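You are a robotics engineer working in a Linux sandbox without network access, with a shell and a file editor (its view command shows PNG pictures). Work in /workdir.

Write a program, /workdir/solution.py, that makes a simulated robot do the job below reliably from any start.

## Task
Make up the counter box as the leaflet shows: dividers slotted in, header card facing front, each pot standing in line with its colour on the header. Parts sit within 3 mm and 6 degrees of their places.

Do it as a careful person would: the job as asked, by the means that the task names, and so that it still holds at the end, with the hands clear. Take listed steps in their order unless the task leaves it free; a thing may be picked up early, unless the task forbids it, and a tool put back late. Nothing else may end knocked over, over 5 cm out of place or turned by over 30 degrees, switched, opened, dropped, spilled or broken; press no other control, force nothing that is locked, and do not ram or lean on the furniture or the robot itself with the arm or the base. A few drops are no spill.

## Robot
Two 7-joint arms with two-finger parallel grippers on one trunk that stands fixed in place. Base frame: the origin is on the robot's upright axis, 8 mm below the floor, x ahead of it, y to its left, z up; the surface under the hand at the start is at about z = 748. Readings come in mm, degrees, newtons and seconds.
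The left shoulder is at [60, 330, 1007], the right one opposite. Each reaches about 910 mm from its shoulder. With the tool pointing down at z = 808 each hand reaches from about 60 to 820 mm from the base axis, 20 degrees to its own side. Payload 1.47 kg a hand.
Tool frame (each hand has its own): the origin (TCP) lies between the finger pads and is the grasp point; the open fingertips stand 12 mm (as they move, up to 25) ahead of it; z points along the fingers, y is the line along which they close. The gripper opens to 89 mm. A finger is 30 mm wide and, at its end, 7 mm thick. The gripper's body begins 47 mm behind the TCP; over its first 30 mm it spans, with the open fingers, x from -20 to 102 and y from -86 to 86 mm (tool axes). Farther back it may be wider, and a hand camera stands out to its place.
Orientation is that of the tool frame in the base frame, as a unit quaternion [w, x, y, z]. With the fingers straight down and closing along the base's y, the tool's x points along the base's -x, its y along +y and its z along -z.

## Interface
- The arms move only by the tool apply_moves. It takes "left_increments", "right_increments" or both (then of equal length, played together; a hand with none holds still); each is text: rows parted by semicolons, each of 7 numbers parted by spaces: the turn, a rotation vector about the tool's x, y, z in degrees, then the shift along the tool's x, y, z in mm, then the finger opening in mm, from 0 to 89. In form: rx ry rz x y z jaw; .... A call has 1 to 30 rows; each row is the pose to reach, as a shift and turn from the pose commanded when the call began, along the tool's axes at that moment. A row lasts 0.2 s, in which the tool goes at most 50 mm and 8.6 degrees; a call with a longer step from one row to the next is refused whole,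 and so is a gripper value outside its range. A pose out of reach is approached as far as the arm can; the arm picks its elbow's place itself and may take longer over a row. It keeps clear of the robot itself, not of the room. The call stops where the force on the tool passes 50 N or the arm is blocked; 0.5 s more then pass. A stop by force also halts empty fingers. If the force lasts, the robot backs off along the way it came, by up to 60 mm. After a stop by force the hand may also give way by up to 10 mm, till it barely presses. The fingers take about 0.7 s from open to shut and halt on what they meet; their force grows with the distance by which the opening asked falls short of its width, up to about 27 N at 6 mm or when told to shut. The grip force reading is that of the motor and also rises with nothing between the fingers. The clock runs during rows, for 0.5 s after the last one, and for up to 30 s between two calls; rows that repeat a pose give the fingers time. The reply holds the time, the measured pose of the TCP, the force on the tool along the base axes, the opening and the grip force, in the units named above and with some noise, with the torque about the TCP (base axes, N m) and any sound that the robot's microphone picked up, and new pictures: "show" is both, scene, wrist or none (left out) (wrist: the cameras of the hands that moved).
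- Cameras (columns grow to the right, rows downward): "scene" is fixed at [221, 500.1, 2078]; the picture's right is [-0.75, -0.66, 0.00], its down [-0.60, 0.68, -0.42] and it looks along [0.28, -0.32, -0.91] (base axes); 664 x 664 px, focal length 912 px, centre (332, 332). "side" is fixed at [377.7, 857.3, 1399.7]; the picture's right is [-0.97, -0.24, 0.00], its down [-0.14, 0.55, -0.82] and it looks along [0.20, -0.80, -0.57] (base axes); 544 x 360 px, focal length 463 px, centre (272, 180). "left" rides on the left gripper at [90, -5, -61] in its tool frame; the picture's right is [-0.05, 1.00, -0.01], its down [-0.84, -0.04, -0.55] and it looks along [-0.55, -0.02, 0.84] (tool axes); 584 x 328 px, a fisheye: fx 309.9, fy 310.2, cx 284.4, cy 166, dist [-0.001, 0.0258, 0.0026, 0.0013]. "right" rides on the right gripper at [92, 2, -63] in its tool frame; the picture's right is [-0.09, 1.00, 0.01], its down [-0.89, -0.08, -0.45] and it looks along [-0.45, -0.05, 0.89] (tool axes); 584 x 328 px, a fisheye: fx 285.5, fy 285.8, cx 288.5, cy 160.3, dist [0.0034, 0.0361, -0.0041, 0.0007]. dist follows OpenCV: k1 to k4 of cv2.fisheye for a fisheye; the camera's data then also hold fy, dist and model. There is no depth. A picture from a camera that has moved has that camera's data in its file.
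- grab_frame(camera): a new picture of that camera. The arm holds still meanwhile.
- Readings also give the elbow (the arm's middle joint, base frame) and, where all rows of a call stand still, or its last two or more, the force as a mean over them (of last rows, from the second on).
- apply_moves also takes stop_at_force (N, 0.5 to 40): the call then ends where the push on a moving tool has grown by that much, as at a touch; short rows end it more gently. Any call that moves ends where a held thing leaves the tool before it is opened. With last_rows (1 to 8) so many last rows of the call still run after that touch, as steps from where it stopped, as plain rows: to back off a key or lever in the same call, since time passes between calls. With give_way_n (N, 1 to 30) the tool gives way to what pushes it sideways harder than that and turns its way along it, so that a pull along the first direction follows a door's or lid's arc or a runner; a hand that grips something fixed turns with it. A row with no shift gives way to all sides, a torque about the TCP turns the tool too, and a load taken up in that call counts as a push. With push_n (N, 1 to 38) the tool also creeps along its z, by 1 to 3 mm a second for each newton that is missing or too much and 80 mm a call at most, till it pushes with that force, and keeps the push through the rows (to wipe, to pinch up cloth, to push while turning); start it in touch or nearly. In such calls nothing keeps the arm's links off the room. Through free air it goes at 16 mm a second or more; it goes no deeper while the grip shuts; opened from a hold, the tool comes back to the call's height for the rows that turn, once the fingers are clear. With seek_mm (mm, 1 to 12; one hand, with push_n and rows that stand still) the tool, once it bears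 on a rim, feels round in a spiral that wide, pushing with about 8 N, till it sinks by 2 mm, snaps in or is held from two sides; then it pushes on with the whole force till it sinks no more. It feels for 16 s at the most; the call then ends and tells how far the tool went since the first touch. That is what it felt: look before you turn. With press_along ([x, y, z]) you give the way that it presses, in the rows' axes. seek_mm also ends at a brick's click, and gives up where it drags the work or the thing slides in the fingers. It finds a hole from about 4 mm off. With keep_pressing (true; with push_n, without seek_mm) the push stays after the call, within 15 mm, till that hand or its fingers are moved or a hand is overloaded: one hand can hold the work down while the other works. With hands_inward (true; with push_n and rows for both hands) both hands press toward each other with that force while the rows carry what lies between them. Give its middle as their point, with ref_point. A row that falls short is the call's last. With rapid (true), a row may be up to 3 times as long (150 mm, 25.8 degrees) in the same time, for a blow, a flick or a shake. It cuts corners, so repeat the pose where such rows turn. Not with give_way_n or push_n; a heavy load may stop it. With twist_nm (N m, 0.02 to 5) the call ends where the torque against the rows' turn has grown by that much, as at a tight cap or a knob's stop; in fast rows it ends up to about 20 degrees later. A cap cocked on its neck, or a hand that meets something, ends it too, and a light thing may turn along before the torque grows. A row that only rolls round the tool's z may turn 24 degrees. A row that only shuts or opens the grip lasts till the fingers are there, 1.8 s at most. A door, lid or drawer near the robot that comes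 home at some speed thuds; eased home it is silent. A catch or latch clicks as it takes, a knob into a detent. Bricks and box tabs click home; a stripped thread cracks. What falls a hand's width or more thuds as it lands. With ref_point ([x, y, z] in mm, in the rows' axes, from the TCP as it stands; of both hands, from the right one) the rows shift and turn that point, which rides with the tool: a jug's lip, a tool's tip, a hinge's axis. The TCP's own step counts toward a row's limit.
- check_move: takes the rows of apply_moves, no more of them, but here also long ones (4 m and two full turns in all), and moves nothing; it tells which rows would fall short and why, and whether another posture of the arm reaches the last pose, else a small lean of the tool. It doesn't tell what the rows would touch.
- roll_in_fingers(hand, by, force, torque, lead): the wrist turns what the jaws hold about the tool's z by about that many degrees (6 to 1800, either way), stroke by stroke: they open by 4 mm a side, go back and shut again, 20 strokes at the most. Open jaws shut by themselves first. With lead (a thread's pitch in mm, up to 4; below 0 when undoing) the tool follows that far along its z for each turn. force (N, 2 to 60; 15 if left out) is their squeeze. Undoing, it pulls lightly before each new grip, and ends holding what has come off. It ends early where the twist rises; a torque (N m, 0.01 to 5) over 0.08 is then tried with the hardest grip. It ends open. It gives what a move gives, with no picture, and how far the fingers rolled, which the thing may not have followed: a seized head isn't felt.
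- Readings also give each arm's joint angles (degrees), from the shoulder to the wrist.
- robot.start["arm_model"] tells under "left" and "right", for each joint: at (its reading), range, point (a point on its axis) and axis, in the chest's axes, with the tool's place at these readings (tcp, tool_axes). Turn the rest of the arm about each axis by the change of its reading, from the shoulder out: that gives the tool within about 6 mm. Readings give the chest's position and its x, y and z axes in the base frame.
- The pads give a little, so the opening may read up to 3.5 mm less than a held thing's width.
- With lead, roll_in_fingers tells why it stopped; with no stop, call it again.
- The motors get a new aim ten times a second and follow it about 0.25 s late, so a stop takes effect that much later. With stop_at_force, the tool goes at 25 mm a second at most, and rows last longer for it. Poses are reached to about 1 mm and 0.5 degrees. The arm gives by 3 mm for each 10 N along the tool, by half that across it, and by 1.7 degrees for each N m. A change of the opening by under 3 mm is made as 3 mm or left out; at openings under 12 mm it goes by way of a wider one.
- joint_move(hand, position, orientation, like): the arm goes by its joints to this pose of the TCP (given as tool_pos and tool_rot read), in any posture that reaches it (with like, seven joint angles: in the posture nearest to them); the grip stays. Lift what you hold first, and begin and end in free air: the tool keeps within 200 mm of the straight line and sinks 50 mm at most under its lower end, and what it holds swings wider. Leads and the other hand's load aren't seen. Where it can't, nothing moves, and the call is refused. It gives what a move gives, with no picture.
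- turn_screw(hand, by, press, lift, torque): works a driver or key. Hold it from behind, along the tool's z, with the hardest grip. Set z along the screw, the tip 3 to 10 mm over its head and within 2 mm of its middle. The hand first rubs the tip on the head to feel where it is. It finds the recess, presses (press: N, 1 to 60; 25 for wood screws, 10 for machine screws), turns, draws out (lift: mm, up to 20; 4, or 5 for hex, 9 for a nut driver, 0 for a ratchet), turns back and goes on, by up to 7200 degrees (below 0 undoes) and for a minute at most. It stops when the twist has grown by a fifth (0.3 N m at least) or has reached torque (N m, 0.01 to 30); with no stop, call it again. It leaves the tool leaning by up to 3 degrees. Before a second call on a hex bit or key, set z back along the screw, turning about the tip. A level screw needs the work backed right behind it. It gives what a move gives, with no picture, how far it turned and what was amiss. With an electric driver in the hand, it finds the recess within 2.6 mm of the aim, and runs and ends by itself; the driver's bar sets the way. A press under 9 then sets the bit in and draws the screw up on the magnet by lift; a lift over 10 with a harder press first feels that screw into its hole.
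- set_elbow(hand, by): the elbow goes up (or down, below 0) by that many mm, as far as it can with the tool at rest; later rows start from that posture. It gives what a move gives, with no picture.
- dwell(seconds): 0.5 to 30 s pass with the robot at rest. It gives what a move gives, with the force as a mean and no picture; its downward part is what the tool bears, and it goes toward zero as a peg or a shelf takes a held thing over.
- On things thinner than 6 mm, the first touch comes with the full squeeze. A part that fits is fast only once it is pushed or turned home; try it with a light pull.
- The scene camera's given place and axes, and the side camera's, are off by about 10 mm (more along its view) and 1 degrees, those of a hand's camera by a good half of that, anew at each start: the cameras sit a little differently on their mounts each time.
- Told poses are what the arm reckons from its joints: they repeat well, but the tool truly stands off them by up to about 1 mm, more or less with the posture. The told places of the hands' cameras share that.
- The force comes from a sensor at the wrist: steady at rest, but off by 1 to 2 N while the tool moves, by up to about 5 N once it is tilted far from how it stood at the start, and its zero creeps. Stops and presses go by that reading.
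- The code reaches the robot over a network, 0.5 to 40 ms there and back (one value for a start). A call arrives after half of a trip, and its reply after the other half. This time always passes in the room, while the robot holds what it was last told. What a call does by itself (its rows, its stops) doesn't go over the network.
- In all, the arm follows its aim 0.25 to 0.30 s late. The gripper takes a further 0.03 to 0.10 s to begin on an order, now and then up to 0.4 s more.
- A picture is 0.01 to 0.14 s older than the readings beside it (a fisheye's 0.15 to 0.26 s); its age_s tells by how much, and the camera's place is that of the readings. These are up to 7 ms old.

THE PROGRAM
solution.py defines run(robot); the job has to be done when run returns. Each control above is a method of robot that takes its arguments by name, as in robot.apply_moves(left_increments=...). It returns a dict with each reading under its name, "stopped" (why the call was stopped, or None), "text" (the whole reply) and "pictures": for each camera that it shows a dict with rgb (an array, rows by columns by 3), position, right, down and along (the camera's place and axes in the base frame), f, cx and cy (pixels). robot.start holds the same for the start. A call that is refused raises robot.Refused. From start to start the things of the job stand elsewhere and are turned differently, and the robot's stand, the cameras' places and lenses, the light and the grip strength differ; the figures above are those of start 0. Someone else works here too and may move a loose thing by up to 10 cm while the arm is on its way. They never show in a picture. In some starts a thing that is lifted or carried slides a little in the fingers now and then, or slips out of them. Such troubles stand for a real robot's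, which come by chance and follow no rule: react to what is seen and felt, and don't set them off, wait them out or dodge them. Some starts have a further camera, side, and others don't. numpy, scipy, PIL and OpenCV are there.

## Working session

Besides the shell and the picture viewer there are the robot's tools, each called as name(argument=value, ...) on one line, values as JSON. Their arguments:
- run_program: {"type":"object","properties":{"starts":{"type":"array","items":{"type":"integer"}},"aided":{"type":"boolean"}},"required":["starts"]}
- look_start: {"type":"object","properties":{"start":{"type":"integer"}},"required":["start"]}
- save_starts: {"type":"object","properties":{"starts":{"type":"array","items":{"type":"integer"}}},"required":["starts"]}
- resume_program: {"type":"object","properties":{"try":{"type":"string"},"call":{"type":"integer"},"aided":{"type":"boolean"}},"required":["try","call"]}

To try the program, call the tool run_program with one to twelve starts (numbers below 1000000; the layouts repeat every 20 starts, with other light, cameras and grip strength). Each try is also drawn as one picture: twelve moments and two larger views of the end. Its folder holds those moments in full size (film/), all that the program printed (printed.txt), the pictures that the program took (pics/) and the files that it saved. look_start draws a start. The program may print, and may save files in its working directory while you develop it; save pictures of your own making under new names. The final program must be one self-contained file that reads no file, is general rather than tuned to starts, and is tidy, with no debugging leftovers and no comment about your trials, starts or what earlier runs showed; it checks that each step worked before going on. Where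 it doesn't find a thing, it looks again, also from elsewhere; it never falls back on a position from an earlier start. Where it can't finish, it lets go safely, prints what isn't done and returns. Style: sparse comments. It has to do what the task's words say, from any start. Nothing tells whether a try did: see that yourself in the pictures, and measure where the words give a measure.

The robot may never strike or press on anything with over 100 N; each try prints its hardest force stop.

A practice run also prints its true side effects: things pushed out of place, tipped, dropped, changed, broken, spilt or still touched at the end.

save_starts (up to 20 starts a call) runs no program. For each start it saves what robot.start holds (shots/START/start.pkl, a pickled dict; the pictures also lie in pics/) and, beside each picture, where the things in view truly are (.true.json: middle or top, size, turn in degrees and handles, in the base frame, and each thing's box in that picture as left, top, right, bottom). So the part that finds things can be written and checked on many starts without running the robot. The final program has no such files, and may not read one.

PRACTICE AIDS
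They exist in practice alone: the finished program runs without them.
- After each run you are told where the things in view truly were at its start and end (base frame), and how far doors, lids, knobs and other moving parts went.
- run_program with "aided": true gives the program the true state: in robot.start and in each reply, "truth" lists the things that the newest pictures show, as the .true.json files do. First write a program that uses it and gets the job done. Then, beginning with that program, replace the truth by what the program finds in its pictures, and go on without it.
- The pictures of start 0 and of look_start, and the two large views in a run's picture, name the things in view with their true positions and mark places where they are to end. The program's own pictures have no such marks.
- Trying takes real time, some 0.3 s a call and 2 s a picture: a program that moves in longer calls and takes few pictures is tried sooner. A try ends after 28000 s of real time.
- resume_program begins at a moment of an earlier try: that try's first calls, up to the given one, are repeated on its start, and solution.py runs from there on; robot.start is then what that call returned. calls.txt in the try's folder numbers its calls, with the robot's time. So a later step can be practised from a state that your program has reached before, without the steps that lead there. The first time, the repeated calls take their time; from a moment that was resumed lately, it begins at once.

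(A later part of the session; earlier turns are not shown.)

```bash
cd /workdir && ls && wc -l src/*.py && cat src/p1_base.py src/p2_arm.py
```

```text
__pycache__
dev.py
devrun.py
ed.py
exp.py
fit0.py
fit1.py
g.py
g2.py
lg.py
mont.py
pics
rep.sh
runs
score.py
shots
solution.py
src
st.py
start0
t1.py
t10.py
t11.py
t12.py
t13.py
t14.py
t15.py
t16.py
t17.py
t18.py
t19.py
t2.py
t20.py
t21.py
t22.py
t3.py
t4.py
t5.py
t6.py
t7.py
t8.py
t9.py
tmp
v.py
x1.py
    98 src/p1_base.py
   196 src/p2_arm.py
   153 src/p2b_shapes.py
    98 src/p3_view.py
   280 src/p4_match.py
   384 src/p5_find.py
   212 src/p6_bench.py
   270 src/p7_plan.py
   332 src/p8_cards.py
   187 src/p9_pots.py
    68 src/pz_main.py
  2278 total
"""Make up the counter box: long divider, four short dividers, ten pots, header card."""
import copy
import itertools
from dataclasses import dataclass, replace
from functools import lru_cache, partial

import cv2
import numpy as np
from scipy.optimize import least_squares, linear_sum_assignment
from scipy.spatial.transform import Rotation

EX, EY, EZ = np.eye(3)
OTHER = {"left": "right", "right": "left"}


class Trouble(Exception):
    """A step that did not work."""


class Dropped(Trouble):
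    def __init__(self, thing, pose):
        super().__init__(f"the {thing.name} slipped out of the fingers")
        self.thing, thing.pose = thing, pose


# ---------------------------------------------------------------- geometry

def turn(rotvec):
    return Rotation.from_rotvec(rotvec, degrees=True).as_matrix()


def rotvec(R):
    return Rotation.from_matrix(R).as_rotvec(degrees=True)


def unit(v):
    return v / np.maximum(np.linalg.norm(v, axis=-1, keepdims=True), 1e-9)


def heading(v):
    return np.degrees(np.arctan2(v[1], v[0]))


def wrap(angle, period=360.0):
    return (angle + period / 2) % period - period / 2


class Pose:
    def __init__(self, p=(0, 0, 0), R=np.eye(3)):
        self.p, self.R = np.array(p, float), np.array(R, float)

    def __matmul__(self, other):
        return Pose(self.p + self.R @ other.p, self.R @ other.R)

    def __call__(self, points):
        return np.asarray(points, float) @ self.R.T + self.p

    def inv(self):
        return Pose(-self.R.T @ self.p, self.R.T)

    def shifted(self, d):
        return Pose(self.p + d, self.R)

    def nudged(self, shift, rot=(0, 0, 0)):
        return self @ Pose(shift, turn(rot))

    def towards(self, other, t):
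        return Pose(self.p + t * (other.p - self.p), self.R @ turn(t * rotvec(self.R.T @ other.R)))

    def gap(self, other):
        return np.linalg.norm(other.p - self.p), np.linalg.norm(rotvec(self.R.T @ other.R))

    @property
    def yaw(self):
        return heading(self.R[:, 0])

    @property
    def tilt(self):
        return np.degrees(np.arccos(np.clip(self.R[2, 2], -1, 1)))


def flat_pose(x, y, z, yaw):
    return Pose((x, y, z), turn(yaw * EZ))


def tool_rot(yaw, lean=0.0):
    """Fingers down, the camera on the side `yaw`, the tips leaning that way by `lean`."""
    return turn(yaw * EZ) @ turn(-lean * EY) @ np.diag([1.0, -1.0, -1.0])


def tool_yaw(R):
    """The camera's side once the fingers are swung straight down."""
    return heading(R[:, 0] + R[2, 0] / (1.001 - R[2, 2]) * R[:, 2])


def tip_depth(jaw):
    """How far the fingertips stand ahead of the TCP; the fingers swing on links."""
    return np.sqrt(55.0 ** 2 - (jaw / 2 - 9.0) ** 2) - 30.0


# ---------------------------------------------------------------- arms

STRETCH = 648.9           # shoulder to wrist, arm straight
WRIST_BACK, WRIST_SIDE = 246.7, 76.0
OPEN = 89.0


def told_camera(picture):
    u, _, vt = np.linalg.svd(np.column_stack([picture[k] for k in ("right", "down", "along")]))
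    return Pose(picture["position"], u @ vt)


class Arm:
    """Moves one hand through absolute poses and keeps track of the commanded one."""

    def __init__(self, robot, name):
        self.robot, self.name, self.reply = robot, name, robot.start
        self.side = 1.0 if name == "left" else -1.0
        model = robot.start["arm_model"][name]
        self.shoulder = np.array(robot.start["chest position"]) + model["point"][0]
        self.roll_sense = np.sign(np.dot(model["axis"][6], model["tool_axes"][2]))
        self.swing_sense = np.sign(model["axis"][0][2])
        self.aim, self.jaw = self.pose, min(self.gap, OPEN)
        self.mount, self.box = np.zeros(6), None
        self.load, self.hold, self.width, self.aside = None, None, 0.0, False
        self.lens = self.pose.inv() @ told_camera(robot.start["pictures"][name])

    def read(self, key):
        return self.reply[f"{self.name}_{key}"]

    @property
    def pose(self):
        w, x, y, z = self.read("tool_rot")
        return Pose(self.read("tool_pos"), Rotation.from_quat([x, y, z, w]).as_matrix())

    @property
    def gap(self):
        return self.read("finger_gap")

    @property
    def force(self):
        return np.array(self.read("wrist_force"))

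    def slack(self, pose):
        """Reach that is left over at this pose of the tool, in mm."""
        d = pose.p - self.shoulder
        along = d @ pose.R[:, 2]
        across = np.sqrt(max(d @ d - along ** 2, 0.0))
        return STRETCH - np.hypot(along - WRIST_BACK, across - WRIST_SIDE)

    def strain(self, *poses):
        """Grows as the arm nears its full stretch, a straight wrist or the wrist's stop; the wrist stays high."""
        worst = 0.0
        for pose in poses:
            slack, z = self.slack(pose), pose.R[:, 2]
            wrist = pose.p - WRIST_BACK * z - self.shoulder
            rolled = abs(wrap(tool_yaw(pose.R) - heading(wrist)))
            joint = self.shoulder + wrist - WRIST_SIDE * unit(wrist - wrist @ z * z)
            if slack < 8 or rolled > 135 or joint[2] < self.box.p[2] + 75:
                return np.inf
            bend = 35 + 0.1 * max(0, 300 - slack) - np.degrees(np.arcsin(z @ unit(wrist * [1, 1, 0])))
            worst = max(worst, max(0, 40 - slack) / 15 + max(0, 15 - bend) / 10 + max(0, rolled - 60) / 50)
        return worst

    @property
    def awkward(self):
        joints = self.read("joint angles")
        return abs(joints[2]) > 50 or abs(joints[4]) > 100 or joints[5] < 0

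    @property
    def hand(self):
        return Thing("hand", self.pose, BODY + finger_blocks(self.gap))

    @property
    def pinch(self):
        """Where the fingertips are, in the frame of the load."""
        return self.hold.inv()(tip_depth(self.width) * EZ)

    def square_up(self):
        """A card that is held by its faces lies midway between the fingers."""
        if self.width < 6:
            normal, pinch = self.hold.R[:, 1], self.pinch * [1, 0, 1]
            R = Rotation.align_vectors([EY * np.sign(normal[1])], [normal])[0].as_matrix() @ self.hold.R
            self.hold = Pose(tip_depth(self.width) * EZ - R @ pinch, R)

    def within_reach(self, pose, margin=10.0):
        """The pose, drawn towards the shoulder as far as it has to be."""
        inward = unit((self.shoulder - pose.p) * [1, 1, 0])
        for _ in range(80):
            if self.slack(pose) >= margin:
                break
            pose = pose.shifted(4 * inward)
        return pose

    def bearing(self, point):
        return heading(point - self.shoulder)

    def eye_pose(self, target, yaw, tilt, distance):
        """The tool pose whose camera looks at `target`, `tilt` degrees from straight down towards `yaw`."""
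        along = self.lens.R[:, 2]
        R = tool_rot(yaw, tilt + np.degrees(np.arctan2(-along[0], along[2])))
        return Pose(target - R @ (distance * along + self.lens.p), R)

    def play(self, rows, **options):
        """Runs (pose, jaw) rows; returns why they were stopped, if they were."""
        for first in range(0, len(rows), 30):
            part, back = rows[first:first + 30], self.aim.inv()
            steps = [(back @ pose, jaw) for pose, jaw in part]
            text = ";".join(" ".join(f"{v:.4f}" for v in (*rotvec(s.R), *s.p, jaw)) for s, jaw in steps)
            try:
                self.reply = self.robot.apply_moves(**{f"{self.name}_increments": text}, **options)
            except self.robot.Refused as refusal:
                raise Trouble(f"a move was refused: {refusal}") from None
            self.aim, self.jaw = part[-1]
            stopped = self.reply["stopped"] or next((k for k in self.reply if "out of reach" in k), None)
            if stopped:
                self.aim = self.pose
            if self.load and ("left the tool" in str(stopped) or self.gap < self.width / 2):
                lost, self.load = self.load, None
                raise Dropped(lost, self.pose @ self.hold)
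            if stopped:
                return stopped
        return None

    def rows(self, path, jaw=None, step=45.0, angle=8.0):
        jaw, here, rows = self.jaw if jaw is None else jaw, self.aim, []
        for goal in path:
            far, turned = here.gap(goal)
            count = max(1, int(np.ceil(max(far / step, turned / angle))))
            rows += [(here.towards(goal, k / count), jaw) for k in range(1, count + 1)]
            here = goal
        return rows

    def move(self, *path, jaw=None, step=45.0, angle=8.0, rest=0, **options):
        rows = self.rows(path, jaw, step, angle)
        return self.play(rows + rows[-1:] * rest, **options)

    def glide(self, path, jaw=None, rest=0):
        """Follows closely spaced poses, with as few rows as the step limits allow."""
        kept = [self.aim]
        for pose, following in zip(path, path[1:]):
            far, turned = kept[-1].gap(following)
            if far > 41 or turned > 8:
                kept.append(pose)
        return self.move(*kept[1:], path[-1], jaw=jaw, rest=rest)

    def swing(self, goal):
        """Goes by the joints, into a posture with the elbow up and the wrist untwisted."""
        bearing = self.bearing(goal.p - WRIST_BACK * goal.R[:, 2])
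        rolled = wrap(tool_yaw(goal.R) - bearing)
        like = [self.swing_sense * bearing, 20, 0, 110, 0, 60, -self.roll_sense * rolled]
        x, y, z, w = Rotation.from_matrix(goal.R).as_quat()
        try:
            self.reply = self.robot.joint_move(hand=self.name, position=goal.p.tolist(), orientation=[w, x, y, z],
                                               like=[float(v) for v in like])
        except self.robot.Refused as refusal:
            print('   swing refused',refusal)  #DEV
            return False
        self.aim = self.pose if self.reply["stopped"] else goal
        return not self.reply["stopped"]

    def centre_wrist(self):
        angle = -self.roll_sense * self.read("joint angles")[6]
        self.play([(self.aim.nudged((0, 0, 0), EZ * angle * k / 9), self.jaw) for k in range(1, 10)])

    def feel(self, goal, force, step):
        """Goes on until something pushes back; gives how far short of the goal that was."""
        stopped = self.move(goal, step=step, stop_at_force=force)
        return np.linalg.norm(goal.p - self.pose.p) if stopped else 0.0

    def set_jaw(self, jaw):
        return self.play([(self.aim, jaw)] * 2)

    def grip(self, thing, tool, width, askew=0.0):
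        """Shuts the fingers; tells whether they hold something of that width."""
        self.set_jaw(0)
        if abs(self.gap - width) < 1.5 + width / 12 + askew and self.gap > width / 2:
            self.load, self.hold, self.width = thing, tool.inv(), width
        return self.load is thing

    def release(self, place, jaw, back=45.0):
        self.load.pose, self.load = place, None
        self.set_jaw(jaw)
        self.move(self.within_reach(self.aim.nudged(-back * EZ)), step=15, rest=2)

    def settle(self, goal):
        """Takes out what the joints' friction leaves over."""
        for _ in range(4):
            now = self.pose
            far, turned = now.gap(goal)
            if far < 0.4 and turned < 0.2 or far > 5:
                break
            self.move(self.aim.towards(self.aim @ now.inv() @ goal, 0.6))
        self.aim = goal
```

```bash
cd /workdir && cat src/p2b_shapes.py src/p3_view.py
```

```text
# ---------------------------------------------------------------- shapes

# Box frame: middle of the liner's rim, x to the back, y to the left.
RIM, DEPTH, PITCH, ROW = 48.3, 41.7, 53.0, 26.5
LINER_IN, LINER_OUT = np.array([51.4, 130.6]), np.array([55.7, 134.9])
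CHANNEL = 60.0
POT_RADIUS, POT_HEIGHT = 19.0, 58.0
RACK_HEIGHT, RACK_FLOOR = 18.0, 6.0
PATCH_WIDTH, PATCH_LOW, PATCH_HIGH = 47.0, 56.0, 87.0
HUES = {"red": 2.0, "gold": 41.0, "green": 140.0, "blue": 222.0, "purple": 278.0}


@dataclass(frozen=True)
class Kind:
    """A card. Its frame lies in the middle of its lower edge, x along it, z up."""
    name: str
    length: float
    height: float
    rack: tuple
    slots: tuple = (0.0,)
    notches: tuple = ()
    notched: tuple = (0.0, 0.0)

    @property
    def pinch(self):
        return 18.0 if self is SHORT else 21.0

    @property
    def flips(self):
        """The ways round in which it may sit."""
        return [Pose()] if self is HEADER else [Pose(), flat_pose(0, 0, 0, 180)]

    @property
    def middle(self):
        return self.height / 2 * EZ

    @property
    def block(self):
        return block((-self.length / 2, self.length / 2), (-1.5, 1.5), (0, self.height))


LONG = Kind("long divider", 269.0, 38.0, (80.0, 22.0), notches=(-79.5, -26.5, 26.5, 79.5), notched=(19.0, 38.0))
SHORT = Kind("short divider", 110.0, 38.0, (45.0, 76.0), (-54.0, -18.0, 18.0, 54.0), (0.0,), (0.0, 19.0))
HEADER = Kind("header card", 268.0, 125.0, (80.0, 22.0))


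def block(x, y, z):
    return np.sort(np.array([x, y, z], float).T, axis=0)


def rack_block(kind):
    return block((-kind.rack[0], kind.rack[0]), (-kind.rack[1], kind.rack[1]),
                 (-RACK_FLOOR, RACK_HEIGHT - RACK_FLOOR))


def rack_bars(kind):
    """The rack as the bars between its slots."""
    cuts = [-kind.rack[1], *(slot + side for slot in kind.slots for side in (-2, 2)), kind.rack[1]]
    return [block(rack_block(kind)[:, 0], y, rack_block(kind)[:, 2]) for y in zip(cuts[::2], cuts[1::2])]


def lattice(*ranges, step):
    axes = [np.linspace(lo, hi, int(np.ceil((hi - lo) / step)) + 1) for lo, hi in ranges]
    return np.stack(np.meshgrid(*axes, indexing="ij"), -1).reshape(-1, len(ranges))


def corners(b):
    return np.array(list(itertools.product(*b.T)))


def block_distance(b, points):
    d = np.maximum(b[0] - points, points - b[1])
    return np.linalg.norm(np.maximum(d, 0), axis=-1) + np.minimum(d.max(-1), 0)


def finger_blocks(jaw):
    tip, half = tip_depth(jaw), jaw / 2
    return [block(x, (s * y0, s * y1), z) for s in (-1, 1) for x, y0, y1, z in (
        ((-15, 15), half, half + 7, (tip - 10, tip)),
        ((-15, 15), half, half + 13, (tip - 44, tip - 10)),
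        ((-15, 15), half, half + 28, (tip - 60, tip - 44)),
        ((-8, 8), half, half + 47, (tip - 90, tip - 60)))]


POT = [block((-a, a), (-b, b), (0, POT_HEIGHT)) for a, b in ((19, 8), (15, 15), (8, 19))]
BOX = [block((-60, 66), (-139, 139), (-RIM, -DEPTH)),
       block((-60, -LINER_IN[0]), (-139, 139), (-RIM, 0)), block((LINER_IN[0], 66), (-139, 139), (-RIM, 0)),
       block((-60, 66), (-139, -LINER_IN[1]), (-RIM, 0)), block((-60, 66), (LINER_IN[1], 139), (-RIM, 0))]
LINER_SEAMS = [block((-x, x), (-y, y), (z - 1, z)) for (x, y), z in ((LINER_OUT, 0), (LINER_IN, -DEPTH))]
BODY = [block((-38, 38), (-57, 57), (-160, -47)), block((-63, -38), (-23, 23), (-121, -81)),
        block((68, 112), (-22, 22), (-100, -52)), block((38, 68), (-10, 10), (-130, -90)),
        block((-50, 50), (-50, 50), (-270, -160))]


def skin(blocks, step):
    """Points on the surfaces of the blocks."""
    filled = [(b, lattice(*b.T, step=step)) for b in blocks]
    return np.vstack([points[block_distance(b, points) > -1e-6] for b, points in filled])


@lru_cache(maxsize=None)
def hand_points(jaw):
    return np.vstack([skin(finger_blocks(jaw), 7.5), skin(BODY, 16)])


@dataclass(eq=False)
class Thing:
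    """A rigid thing: blocks in the frame `pose`."""
    name: str
    pose: Pose
    blocks: list
    kind: object = None


def distances(points, things, enough=25.0):
    """From each point to the nearest of the things, up to `enough`."""
    least = np.full(np.shape(points)[:-1], float(enough))
    for thing in things:
        local, bounds = thing.pose.inv()(points), np.vstack(thing.blocks)
        near = np.all((local > bounds.min(0) - enough) & (local < bounds.max(0) + enough), axis=-1)
        if near.any():
            least[near] = np.min([least[near], *(block_distance(b, local[near]) for b in thing.blocks)], axis=0)
    return least


def clearance(points, things, enough=25.0):
    return distances(points, things, enough).min()


def blocked(eye, points, blocks):
    """Whether the line of sight to each point passes through one of the blocks."""
    hit = np.zeros(len(points), bool)
    d = points - eye
    d = np.where(np.abs(d) < 1e-6, 1e-6, d)
    for b in blocks:
        t = np.sort(((b + [[0.1], [-0.1]] - eye)[:, None] / d), axis=0)
        hit |= (t[0].max(1) < np.minimum(t[1].min(1), 1.0)) & (t[1].min(1) > 0)
    return hit


def segment(a, b, step):
    """Rows of point and direction along an edge."""
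    a, b = np.array(a, float), np.array(b, float)
    count = max(1, round(np.linalg.norm(b - a) / step))
    points = a + np.outer((np.arange(count) + 0.5) / count, b - a)
    return np.hstack([points, np.tile(unit(b - a), (count, 1))])


def block_edges(b, step):
    return np.vstack([segment(p, q, step) for p, q in itertools.combinations(corners(b), 2)
                      if np.count_nonzero(p != q) == 1 and np.abs(p - q).max() > 4])


# ---------------------------------------------------------------- pictures

class View:
    """A picture with its camera; `arm.mount` corrects the told place of a hand camera."""

    def __init__(self, picture, arm=None):
        self.told, self.arm = told_camera(picture), arm
        self.tool, self.jaw = (arm.pose, arm.gap) if arm else (None, None)
        self.focal = np.array([picture["f"], picture.get("fy", picture["f"])])
        self.centre = np.array([picture["cx"], picture["cy"]])
        self.dist = np.array(picture["dist"]) if picture.get("model") == "fisheye" else None
        self.rgb = np.asarray(picture["rgb"], np.float32)
        self.size = np.array(self.rgb.shape[1::-1])
        self.cache = {}
        self.balance()
        self.free = np.ones(self.rgb.shape[:2], np.float32)
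        if arm:
            self.free = self.without([Thing("fingers", self.tool, finger_blocks(self.jaw))]).free

    def without(self, things):
        """The same picture with these things masked out."""
        view, free = copy.copy(self), np.ones_like(self.free)
        for thing in things:
            for b in thing.blocks:
                points = thing.pose(lattice(*(b + [[-1.5], [1.5]]).T, step=15))
                outline = self.project(points[(points - self.camera.p) @ self.camera.R[:, 2] > 20])
                if len(outline):
                    cv2.fillConvexPoly(free, cv2.convexHull(np.rint(outline).astype(np.int32)), 0)
        view.free = self.free * cv2.erode(free, np.ones((7, 7)))
        return view

    def balance(self):
        """Takes the grey table as white, then works out hue and saturation."""
        smooth = cv2.GaussianBlur(self.rgb, (0, 0), 0.8) + 2
        pixels = smooth[::4, ::4].reshape(-1, 3)
        pixels = pixels[(pixels.min(1) > 45) & (pixels.max(1) < 245)]
        tint = np.log(pixels / pixels[:, 1:2]) if len(pixels) else np.zeros((1, 3))
        white = np.zeros(3)
        for width in (0.3, 0.2, 0.12, 0.08, 0.08):
            near = np.linalg.norm(tint - white, axis=1) < width
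            if near.sum() > 50:
                white = np.median(tint[near], axis=0)
        self.white = np.exp(white).astype(np.float32)
        self.colour = smooth / self.white
        self.hue, self.sat, self.value = cv2.split(cv2.cvtColor(self.colour, cv2.COLOR_RGB2HSV))

    @property
    def camera(self):
        return self.told.nudged(self.arm.mount[:3], self.arm.mount[3:]) if self.arm else self.told

    def project(self, points, camera=None):
        camera = camera or self.camera
        c = (np.asarray(points) - camera.p) @ camera.R
        if self.dist is None:
            return self.centre + self.focal * c[..., :2] / np.maximum(c[..., 2:], 1e-3)
        r = np.maximum(np.hypot(c[..., 0], c[..., 1]), 1e-9)
        t = np.arctan2(r, c[..., 2])
        bent = t * np.polyval(np.r_[self.dist[::-1], 1], np.minimum(t * t, 2.0))
        return self.centre + self.focal * c[..., :2] * (bent / r)[..., None]

    def rays(self, uv):
        xy = (np.asarray(uv, float) - self.centre) / self.focal
        if self.dist is None:
            return unit(np.concatenate([xy, np.ones_like(xy[..., :1])], -1)) @ self.camera.R.T
        t = bent = np.linalg.norm(xy, axis=-1, keepdims=True)
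        for _ in range(8):
            t = bent / np.polyval(np.r_[self.dist[::-1], 1], t * t)
        return np.concatenate([unit(xy) * np.sin(t), np.cos(t)], -1) @ self.camera.R.T

    def on_level(self, uv, z):
        d, eye = self.rays(uv), self.camera.p
        return eye + d * (z - eye[2]) / np.minimum(d[..., 2:], -1e-3)

    def inside(self, uv, margin=3):
        return np.all((uv >= margin) & (uv <= self.size - 1 - margin), axis=-1)

    def clear(self, uv):
        return self.inside(uv) & (self.sample(self.free, uv, cv2.INTER_NEAREST) > 0)

    def feature(self, function, *arguments):
        if (function, arguments) not in self.cache:
            self.cache[function, arguments] = function(self, *arguments).astype(np.float32)
        return self.cache[function, arguments]

    def blurred(self, width, feature=None):
        if (width, feature) not in self.cache:
            image = self.feature(*feature) if feature else self.rgb
            self.cache[width, feature] = cv2.GaussianBlur(image, (0, 0), 0.7 * width)
        return self.cache[width, feature]

    @staticmethod
    def sample(image, uv, mode=cv2.INTER_LINEAR):
        flat = np.clip(uv, -10, 1e4).reshape(-1, 2).astype(np.float32)
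        padded = np.pad(flat, ((0, -len(flat) % 1024), (0, 0))).reshape(-1, 1024, 2)
        out = cv2.remap(image, padded, None, mode, borderMode=cv2.BORDER_REPLICATE)
        return out.reshape(-1, *image.shape[2:])[:len(flat)].reshape(*uv.shape[:-1], *image.shape[2:])
```

```bash
cd /workdir && cat src/p4_match.py
```

```text
# ---------------------------------------------------------------- matching

def ramp(x, zero, one):
    return np.clip((x - zero) / (one - zero), 0, 1)


def hue_off(view, hue):
    return np.abs(wrap(view.hue - hue))


def brown(view):
    return ramp(hue_off(view, 32), 16, 10) * ramp(view.sat, 0.18, 0.36) * ramp(view.sat, 0.76, 0.66)


def warmth(view):
    return (view.colour[..., 0] - view.colour[..., 2]) * ramp(view.sat, 0.8, 0.7)


def dark(view):
    return ramp(view.value, 75, 50) * ramp(view.sat, 0.45, 0.3)


def pale(view):
    return ramp(view.sat, 0.3, 0.18)


def tone(view, width):
    return np.log(view.blurred(width) + 12)


def painted(view, colour):
    low = 0.48 if colour == "gold" else 0.28
    width = 13 if colour == "gold" else 24
    return ramp(hue_off(view, HUES[colour]), width, width - 7) * ramp(view.sat, low, low + 0.1)


def vivid(view):
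    return np.max([painted(view, colour) for colour in HUES], axis=0)


def tint(view, colour):
    """How far each pixel leans towards the colour."""
    return view.blurred(0.7) / view.white @ np.cos(np.radians(HUES[colour] - np.array([0, 120, 240])))


BROWN, DARK, VIVID = (brown,), (dark,), (vivid,)


def top_scores(views, layers, yaws, level, area, cell=3.0):
    """Slides layers of (feature, height, points, weight) over the table; gives places and scores by yaw."""
    r = int(np.ceil(max(np.linalg.norm(points, axis=1).max() for _, _, points, _ in layers) / cell)) + 2
    xs, ys = (lo + cell * np.arange(-r, int((hi - lo) / cell) + r + 1) for lo, hi in area)
    grid = np.stack(np.meshgrid(xs, ys, indexing="ij"), -1)
    maps = {}
    for feature, z, _, _ in layers:
        if (feature, z) not in maps:
            total, seen = np.zeros((2, *grid.shape[:2]), np.float32)
            points = np.dstack([grid, np.full(grid.shape[:2], level + z)])
            for view in views:
                uv = view.project(points)
                weight = view.clear(uv) * view.focal[0] ** 2 / np.sum((points - view.camera.p) ** 2, -1)
                total += view.sample(view.feature(*feature), uv) * weight
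                seen += weight
            maps[feature, z] = total / np.maximum(seen, 1e-3)
    scores = []
    for yaw in yaws:
        kernels = {key: np.zeros((2 * r + 1, 2 * r + 1), np.float32) for key in maps}
        for feature, z, points, weight in layers:
            at = np.rint(points @ turn(yaw * EZ)[:2, :2].T / cell).astype(int) + r
            np.add.at(kernels[feature, z], tuple(at.T), weight / len(points))
        scores.append(sum(cv2.matchTemplate(maps[key], kernels[key], cv2.TM_CCORR) for key in maps))
    return grid[r:-r, r:-r], np.array(scores)


def top_search(views, layers, yaws, level, area):
    places, scores = top_scores(views, layers, yaws, level, area)
    k, i, j = np.unravel_index(scores.argmax(), scores.shape)
    return flat_pose(*places[i, j], level, yaws[k]), scores[k, i, j]


def patch(x, y, hole=(0, 0)):
    points = lattice((-x, x), (-y, y), step=2.5)
    return points[(np.abs(points) >= hole).any(1)]


def around(point, reach):
    return [(v - reach, v + reach) for v in point[:2]]


def edge_normals(view, points, directions, camera=None):
    uv = view.project(points, camera)
    along = unit(view.project(points + 0.5 * directions, camera) - uv)
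    return uv, along[..., ::-1] * [-1, 1]


def edge_strength(view, points, directions, width, feature=None):
    """The change of colour across edges or, given a feature, its rise towards their right side."""
    uv, normal = edge_normals(view, points, directions)
    image = view.blurred(width, feature)
    step = view.sample(image, uv + width * normal) - view.sample(image, uv - width * normal)
    step = step if feature else np.linalg.norm(step, axis=-1)
    return step / (np.abs(step) + 30)


def hidden_from(eye, points, things):
    behind = np.zeros(len(points), bool)
    for thing in things:
        back = thing.pose.inv()
        behind |= blocked(back(eye), back(points), thing.blocks)
    return behind


def hidden(view, points, things):
    return hidden_from(view.camera.p, points, things)


def depth_map(view, things):
    """How far each pixel sees before it meets one of the things; zero where the picture is masked."""
    depth = 1e4 * np.pad(view.free[1:-1, 1:-1], 1)
    rays = view.rays(np.indices(depth.shape)[::-1].transpose(1, 2, 0)).astype(np.float32)
    for thing in things:
        eye = thing.pose.inv()(view.camera.p)
        for b in thing.blocks:
            uv = view.project(thing.pose(lattice(*b.T, step=40)))
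            (u0, v0), (u1, v1) = np.clip([uv.min(0) - 2, uv.max(0) + 3], 0, view.size).astype(int)
            t0, t1 = (b - eye)[:, None, None] / (rays[v0:v1, u0:u1] @ thing.pose.R + 1e-9)
            enters, leaves = np.minimum(t0, t1).max(-1), np.maximum(t0, t1).min(-1)
            part = depth[v0:v1, u0:u1]
            np.copyto(part, enters, where=(0 < enters) & (enters < np.minimum(leaves, part)))
    return depth


def climb(score, seeds, spans, pivot, rounds=12):
    """Lets many poses climb `score` in ever finer steps and weeds them out; gives the best and its score."""
    chance = np.random.default_rng(0)
    p, R = np.array([seed.p for seed in seeds]), np.array([seed.R for seed in seeds])
    for k in range(rounds):
        count = max(16, 160 // len(p))
        steps = chance.normal(size=(len(p), count, 6)) * spans * 0.06 ** (k / rounds)
        steps[:, 0] = 0
        tried_R = R[:, None] @ turn(steps[..., 3:].reshape(-1, 3)).reshape(-1, count, 3, 3)
        tried_p = p[:, None] + (steps[..., :3] + pivot) @ R.transpose(0, 2, 1) - tried_R @ pivot
        scores = score(tried_p.reshape(-1, 3), tried_R.reshape(-1, 3, 3)).reshape(-1, count)
        kept = np.argsort(-scores.max(1))[:max(1, round(0.62 * len(p)))]
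        best = kept, scores.argmax(1)[kept]
        p, R = tried_p[best], tried_R[best]
    return Pose(p[0], R[0]), scores.max()


def carried(p, R, points):
    return p[:, None] + points @ R.transpose(0, 2, 1)


def visible_edges(view, pose, edges, blocks, others=()):
    points = pose(edges[:, :3])
    return edges[view.clear(view.project(points)) & ~hidden(view, points, [Thing("", pose, blocks), *others])]


def edge_search(views, pose, edges, blocks, spans, others=(), pivot=(0, 0, 0), feature=None, finest=0.12):
    """Searches the pose that lays the model's edges on the pictures' edges.

    spans: half ranges of shift and turn about `pivot`, in the model's axes. Gives the pose and its mean score.
    """
    spans, pivot = np.array(spans, float), np.array(pivot, float)
    lever = np.array([np.linalg.norm(np.cross(edges[:, :3] - pivot, axis), axis=1).max() for axis in np.eye(3)])
    per_mm = np.r_[np.ones(3), np.degrees(1 / np.maximum(lever, 1))]
    free = np.count_nonzero(spans)
    step = max(1.0, (np.prod(2 * (spans / per_mm)[spans > 0]) / 5000) ** (1 / free))
    score = 0.0
    while step > finest:
        axes = [np.arange(-np.ceil(s / (step * k)), np.ceil(s / (step * k)) + 0.5) * step * k
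                for s, k in zip(spans, per_mm)]
        tries = np.stack(np.meshgrid(*axes, indexing="ij"), -1).reshape(-1, 6)
        R = pose.R @ turn(tries[:, 3:])
        p = pose(tries[:, :3] + pivot) - R @ pivot
        total, count = np.zeros(len(tries)), 0
        for view in views:
            seen = visible_edges(view, pose, edges, blocks, others)
            if len(seen):
                pixel = np.linalg.norm(pose.p - view.camera.p) / view.focal[0]
                width = max(1.0, round(1.4 * step / pixel) / 2)
                points, directions = carried(p, R, seen[:, :3]), carried(0 * p, R, seen[:, 3:])
                total += edge_strength(view, points, directions, width, feature).sum(1)
                count += len(seen)
        total /= max(count, 1)
        best = total.argmax()
        pose, score = Pose(p[best], R[best]), total[best]
        spans, step = np.where(spans > 0, 1.99 * step * per_mm, 0), step / 2
    return pose, score


def trace(view, image, points, directions, brighter, reach, camera=None):
    """Finds, across each edge, the steepest rise of `image` towards the brighter side (else the right)."""
    uv, normal = edge_normals(view, points, directions, camera)
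    if brighter is not None:
        normal *= np.sign(np.sum((view.project(points + 0.5 * brighter, camera) - uv) * normal, -1))[:, None]
    s = np.arange(-reach - 1, reach + 1.01, 0.25)
    values = view.sample(image, uv[:, None] + s[:, None] * normal[:, None], cv2.INTER_CUBIC)
    rise = values[:, 4:] - values[:, :-4]
    k = np.clip(rise.argmax(1), 1, rise.shape[1] - 2)
    before, peak, after = (rise[np.arange(len(k)), k + d] for d in (-1, 0, 1))
    at = s[k + 2] + 0.25 * np.clip(0.5 * (before - after) / np.minimum(before - 2 * peak + after, -1e-6), -1, 1)
    found = uv + at[:, None] * normal
    return found, normal, (peak > 6) & (peak >= before) & (peak >= after) & view.clear(found)


# ---------------------------------------------------------------- the box

def liner_edges():
    """Rows of point, direction, brighter side and facing for the top of the liner."""
    rows = []
    for s in (-1, 1):
        for out, along, runs, gaps in (
                (s * EX, EY, [k * PITCH + d for k in range(-2, 3) for d in np.linspace(-16, 16, 5)], LONG.notches),
                (s * EY, EX, [d for d in np.linspace(-45, 45, 14) if abs(d) > 8], (0.0,))):
            inner, outer = out * np.r_[LINER_IN, 0], out * np.r_[LINER_OUT, 0]
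            for d in runs:
                rows.append([outer + d * along, along, -out, 0 * EZ])
                rows.append([inner + d * along, along, out, -out])
            for d, e in itertools.product(gaps, (-1, 1)):
                rows.append([(inner + outer) / 2 + (d + 4.8 * e) * along, out, e * along, 0 * EZ])
    return np.array(rows)


LINER = liner_edges()
OUTLINE = np.abs(LINER[:, 0, :2] / LINER_OUT).max(1) > 0.999
BOX_LAYERS = [(BROWN, 0, patch(53, 132, (30, 110)), 0.7), (BROWN, 0, patch(30, 110), 0.3),
              (BROWN, 0, patch(69, 148, (58, 137)), -1.0)]


@dataclass
class Lock:
    """The liner as traced in one picture, and the box's pose as that camera alone has it."""
    view: View
    box: Pose
    points: np.ndarray
    found: np.ndarray
    normals: np.ndarray

    def misfit(self, box, camera):
        return np.sum((self.view.project(box(self.points), camera) - self.found) * self.normals, -1)


def lock_box(view, guess, reaches=(4, 2, 1.5), others=()):
    camera, box, lock = view.camera, guess, None
    for reach in reaches:
        points, directions, brighter, facing = (LINER[:, k] @ box.R.T for k in range(4))
        points = points + box.p
        image = view.feature(warmth) if reach > 4 else view.blurred(0.7)[..., 0].copy()
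        found, normals, ok = trace(view, image, points, directions, brighter, reach, camera)
        ok &= OUTLINE if reach > 4 else ~facing.any(1) | (np.sum(unit(camera.p - points) * facing, 1) > 0.15)
        ok &= ~hidden(view, points, others)
        if ok.sum() < 25:
            return None
        lock = Lock(view, box, LINER[ok, 0], found[ok], normals[ok])
        start = guess.inv() @ box
        fit = least_squares(lambda x: np.r_[lock.misfit(guess.nudged(x[:3], x[3:]), camera), x[:3] / 40, x[3:] / 2],
                            np.r_[start.p, rotvec(start.R)], loss="soft_l1" if reach > 4 else "cauchy",
                            f_scale=0.5, max_nfev=30)
        box = lock.box = guess.nudged(fit.x[:3], fit.x[3:])
    good = np.abs(lock.misfit(box, camera)) < 0.8
    lengthwise = np.abs(LINER[ok, 2, 1]) > 0.5
    if good.mean() < 0.7 or min((good & lengthwise).sum(), (good & ~lengthwise).sum()) < 8 or box.tilt > 2.5:
        return None
    return Lock(view, box, lock.points[good], lock.found[good], lock.normals[good])


def calibrate(locks):
    """The level box and the camera mount that fit one hand's pictures best."""
    def misfit(x):
        box, mount, slips = flat_pose(*x[:4]), x[4:10], x[10:].reshape(-1, 6)
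        parts = [lock.misfit(box, lock.view.told.nudged(mount[:3] + slip[:3], mount[3:] + slip[3:]))
                 for lock, slip in zip(locks, slips)]
        return np.r_[np.concatenate(parts), mount[:3] / 5, mount[3:] / 0.6, (slips / np.repeat([0.4, 0.1], 3)).ravel()]

    first = locks[0].box
    x = least_squares(misfit, np.r_[first.p, first.yaw, locks[0].view.arm.mount, np.zeros(6 * len(locks))]).x
    return flat_pose(*x[:4]), x[4:10]
```

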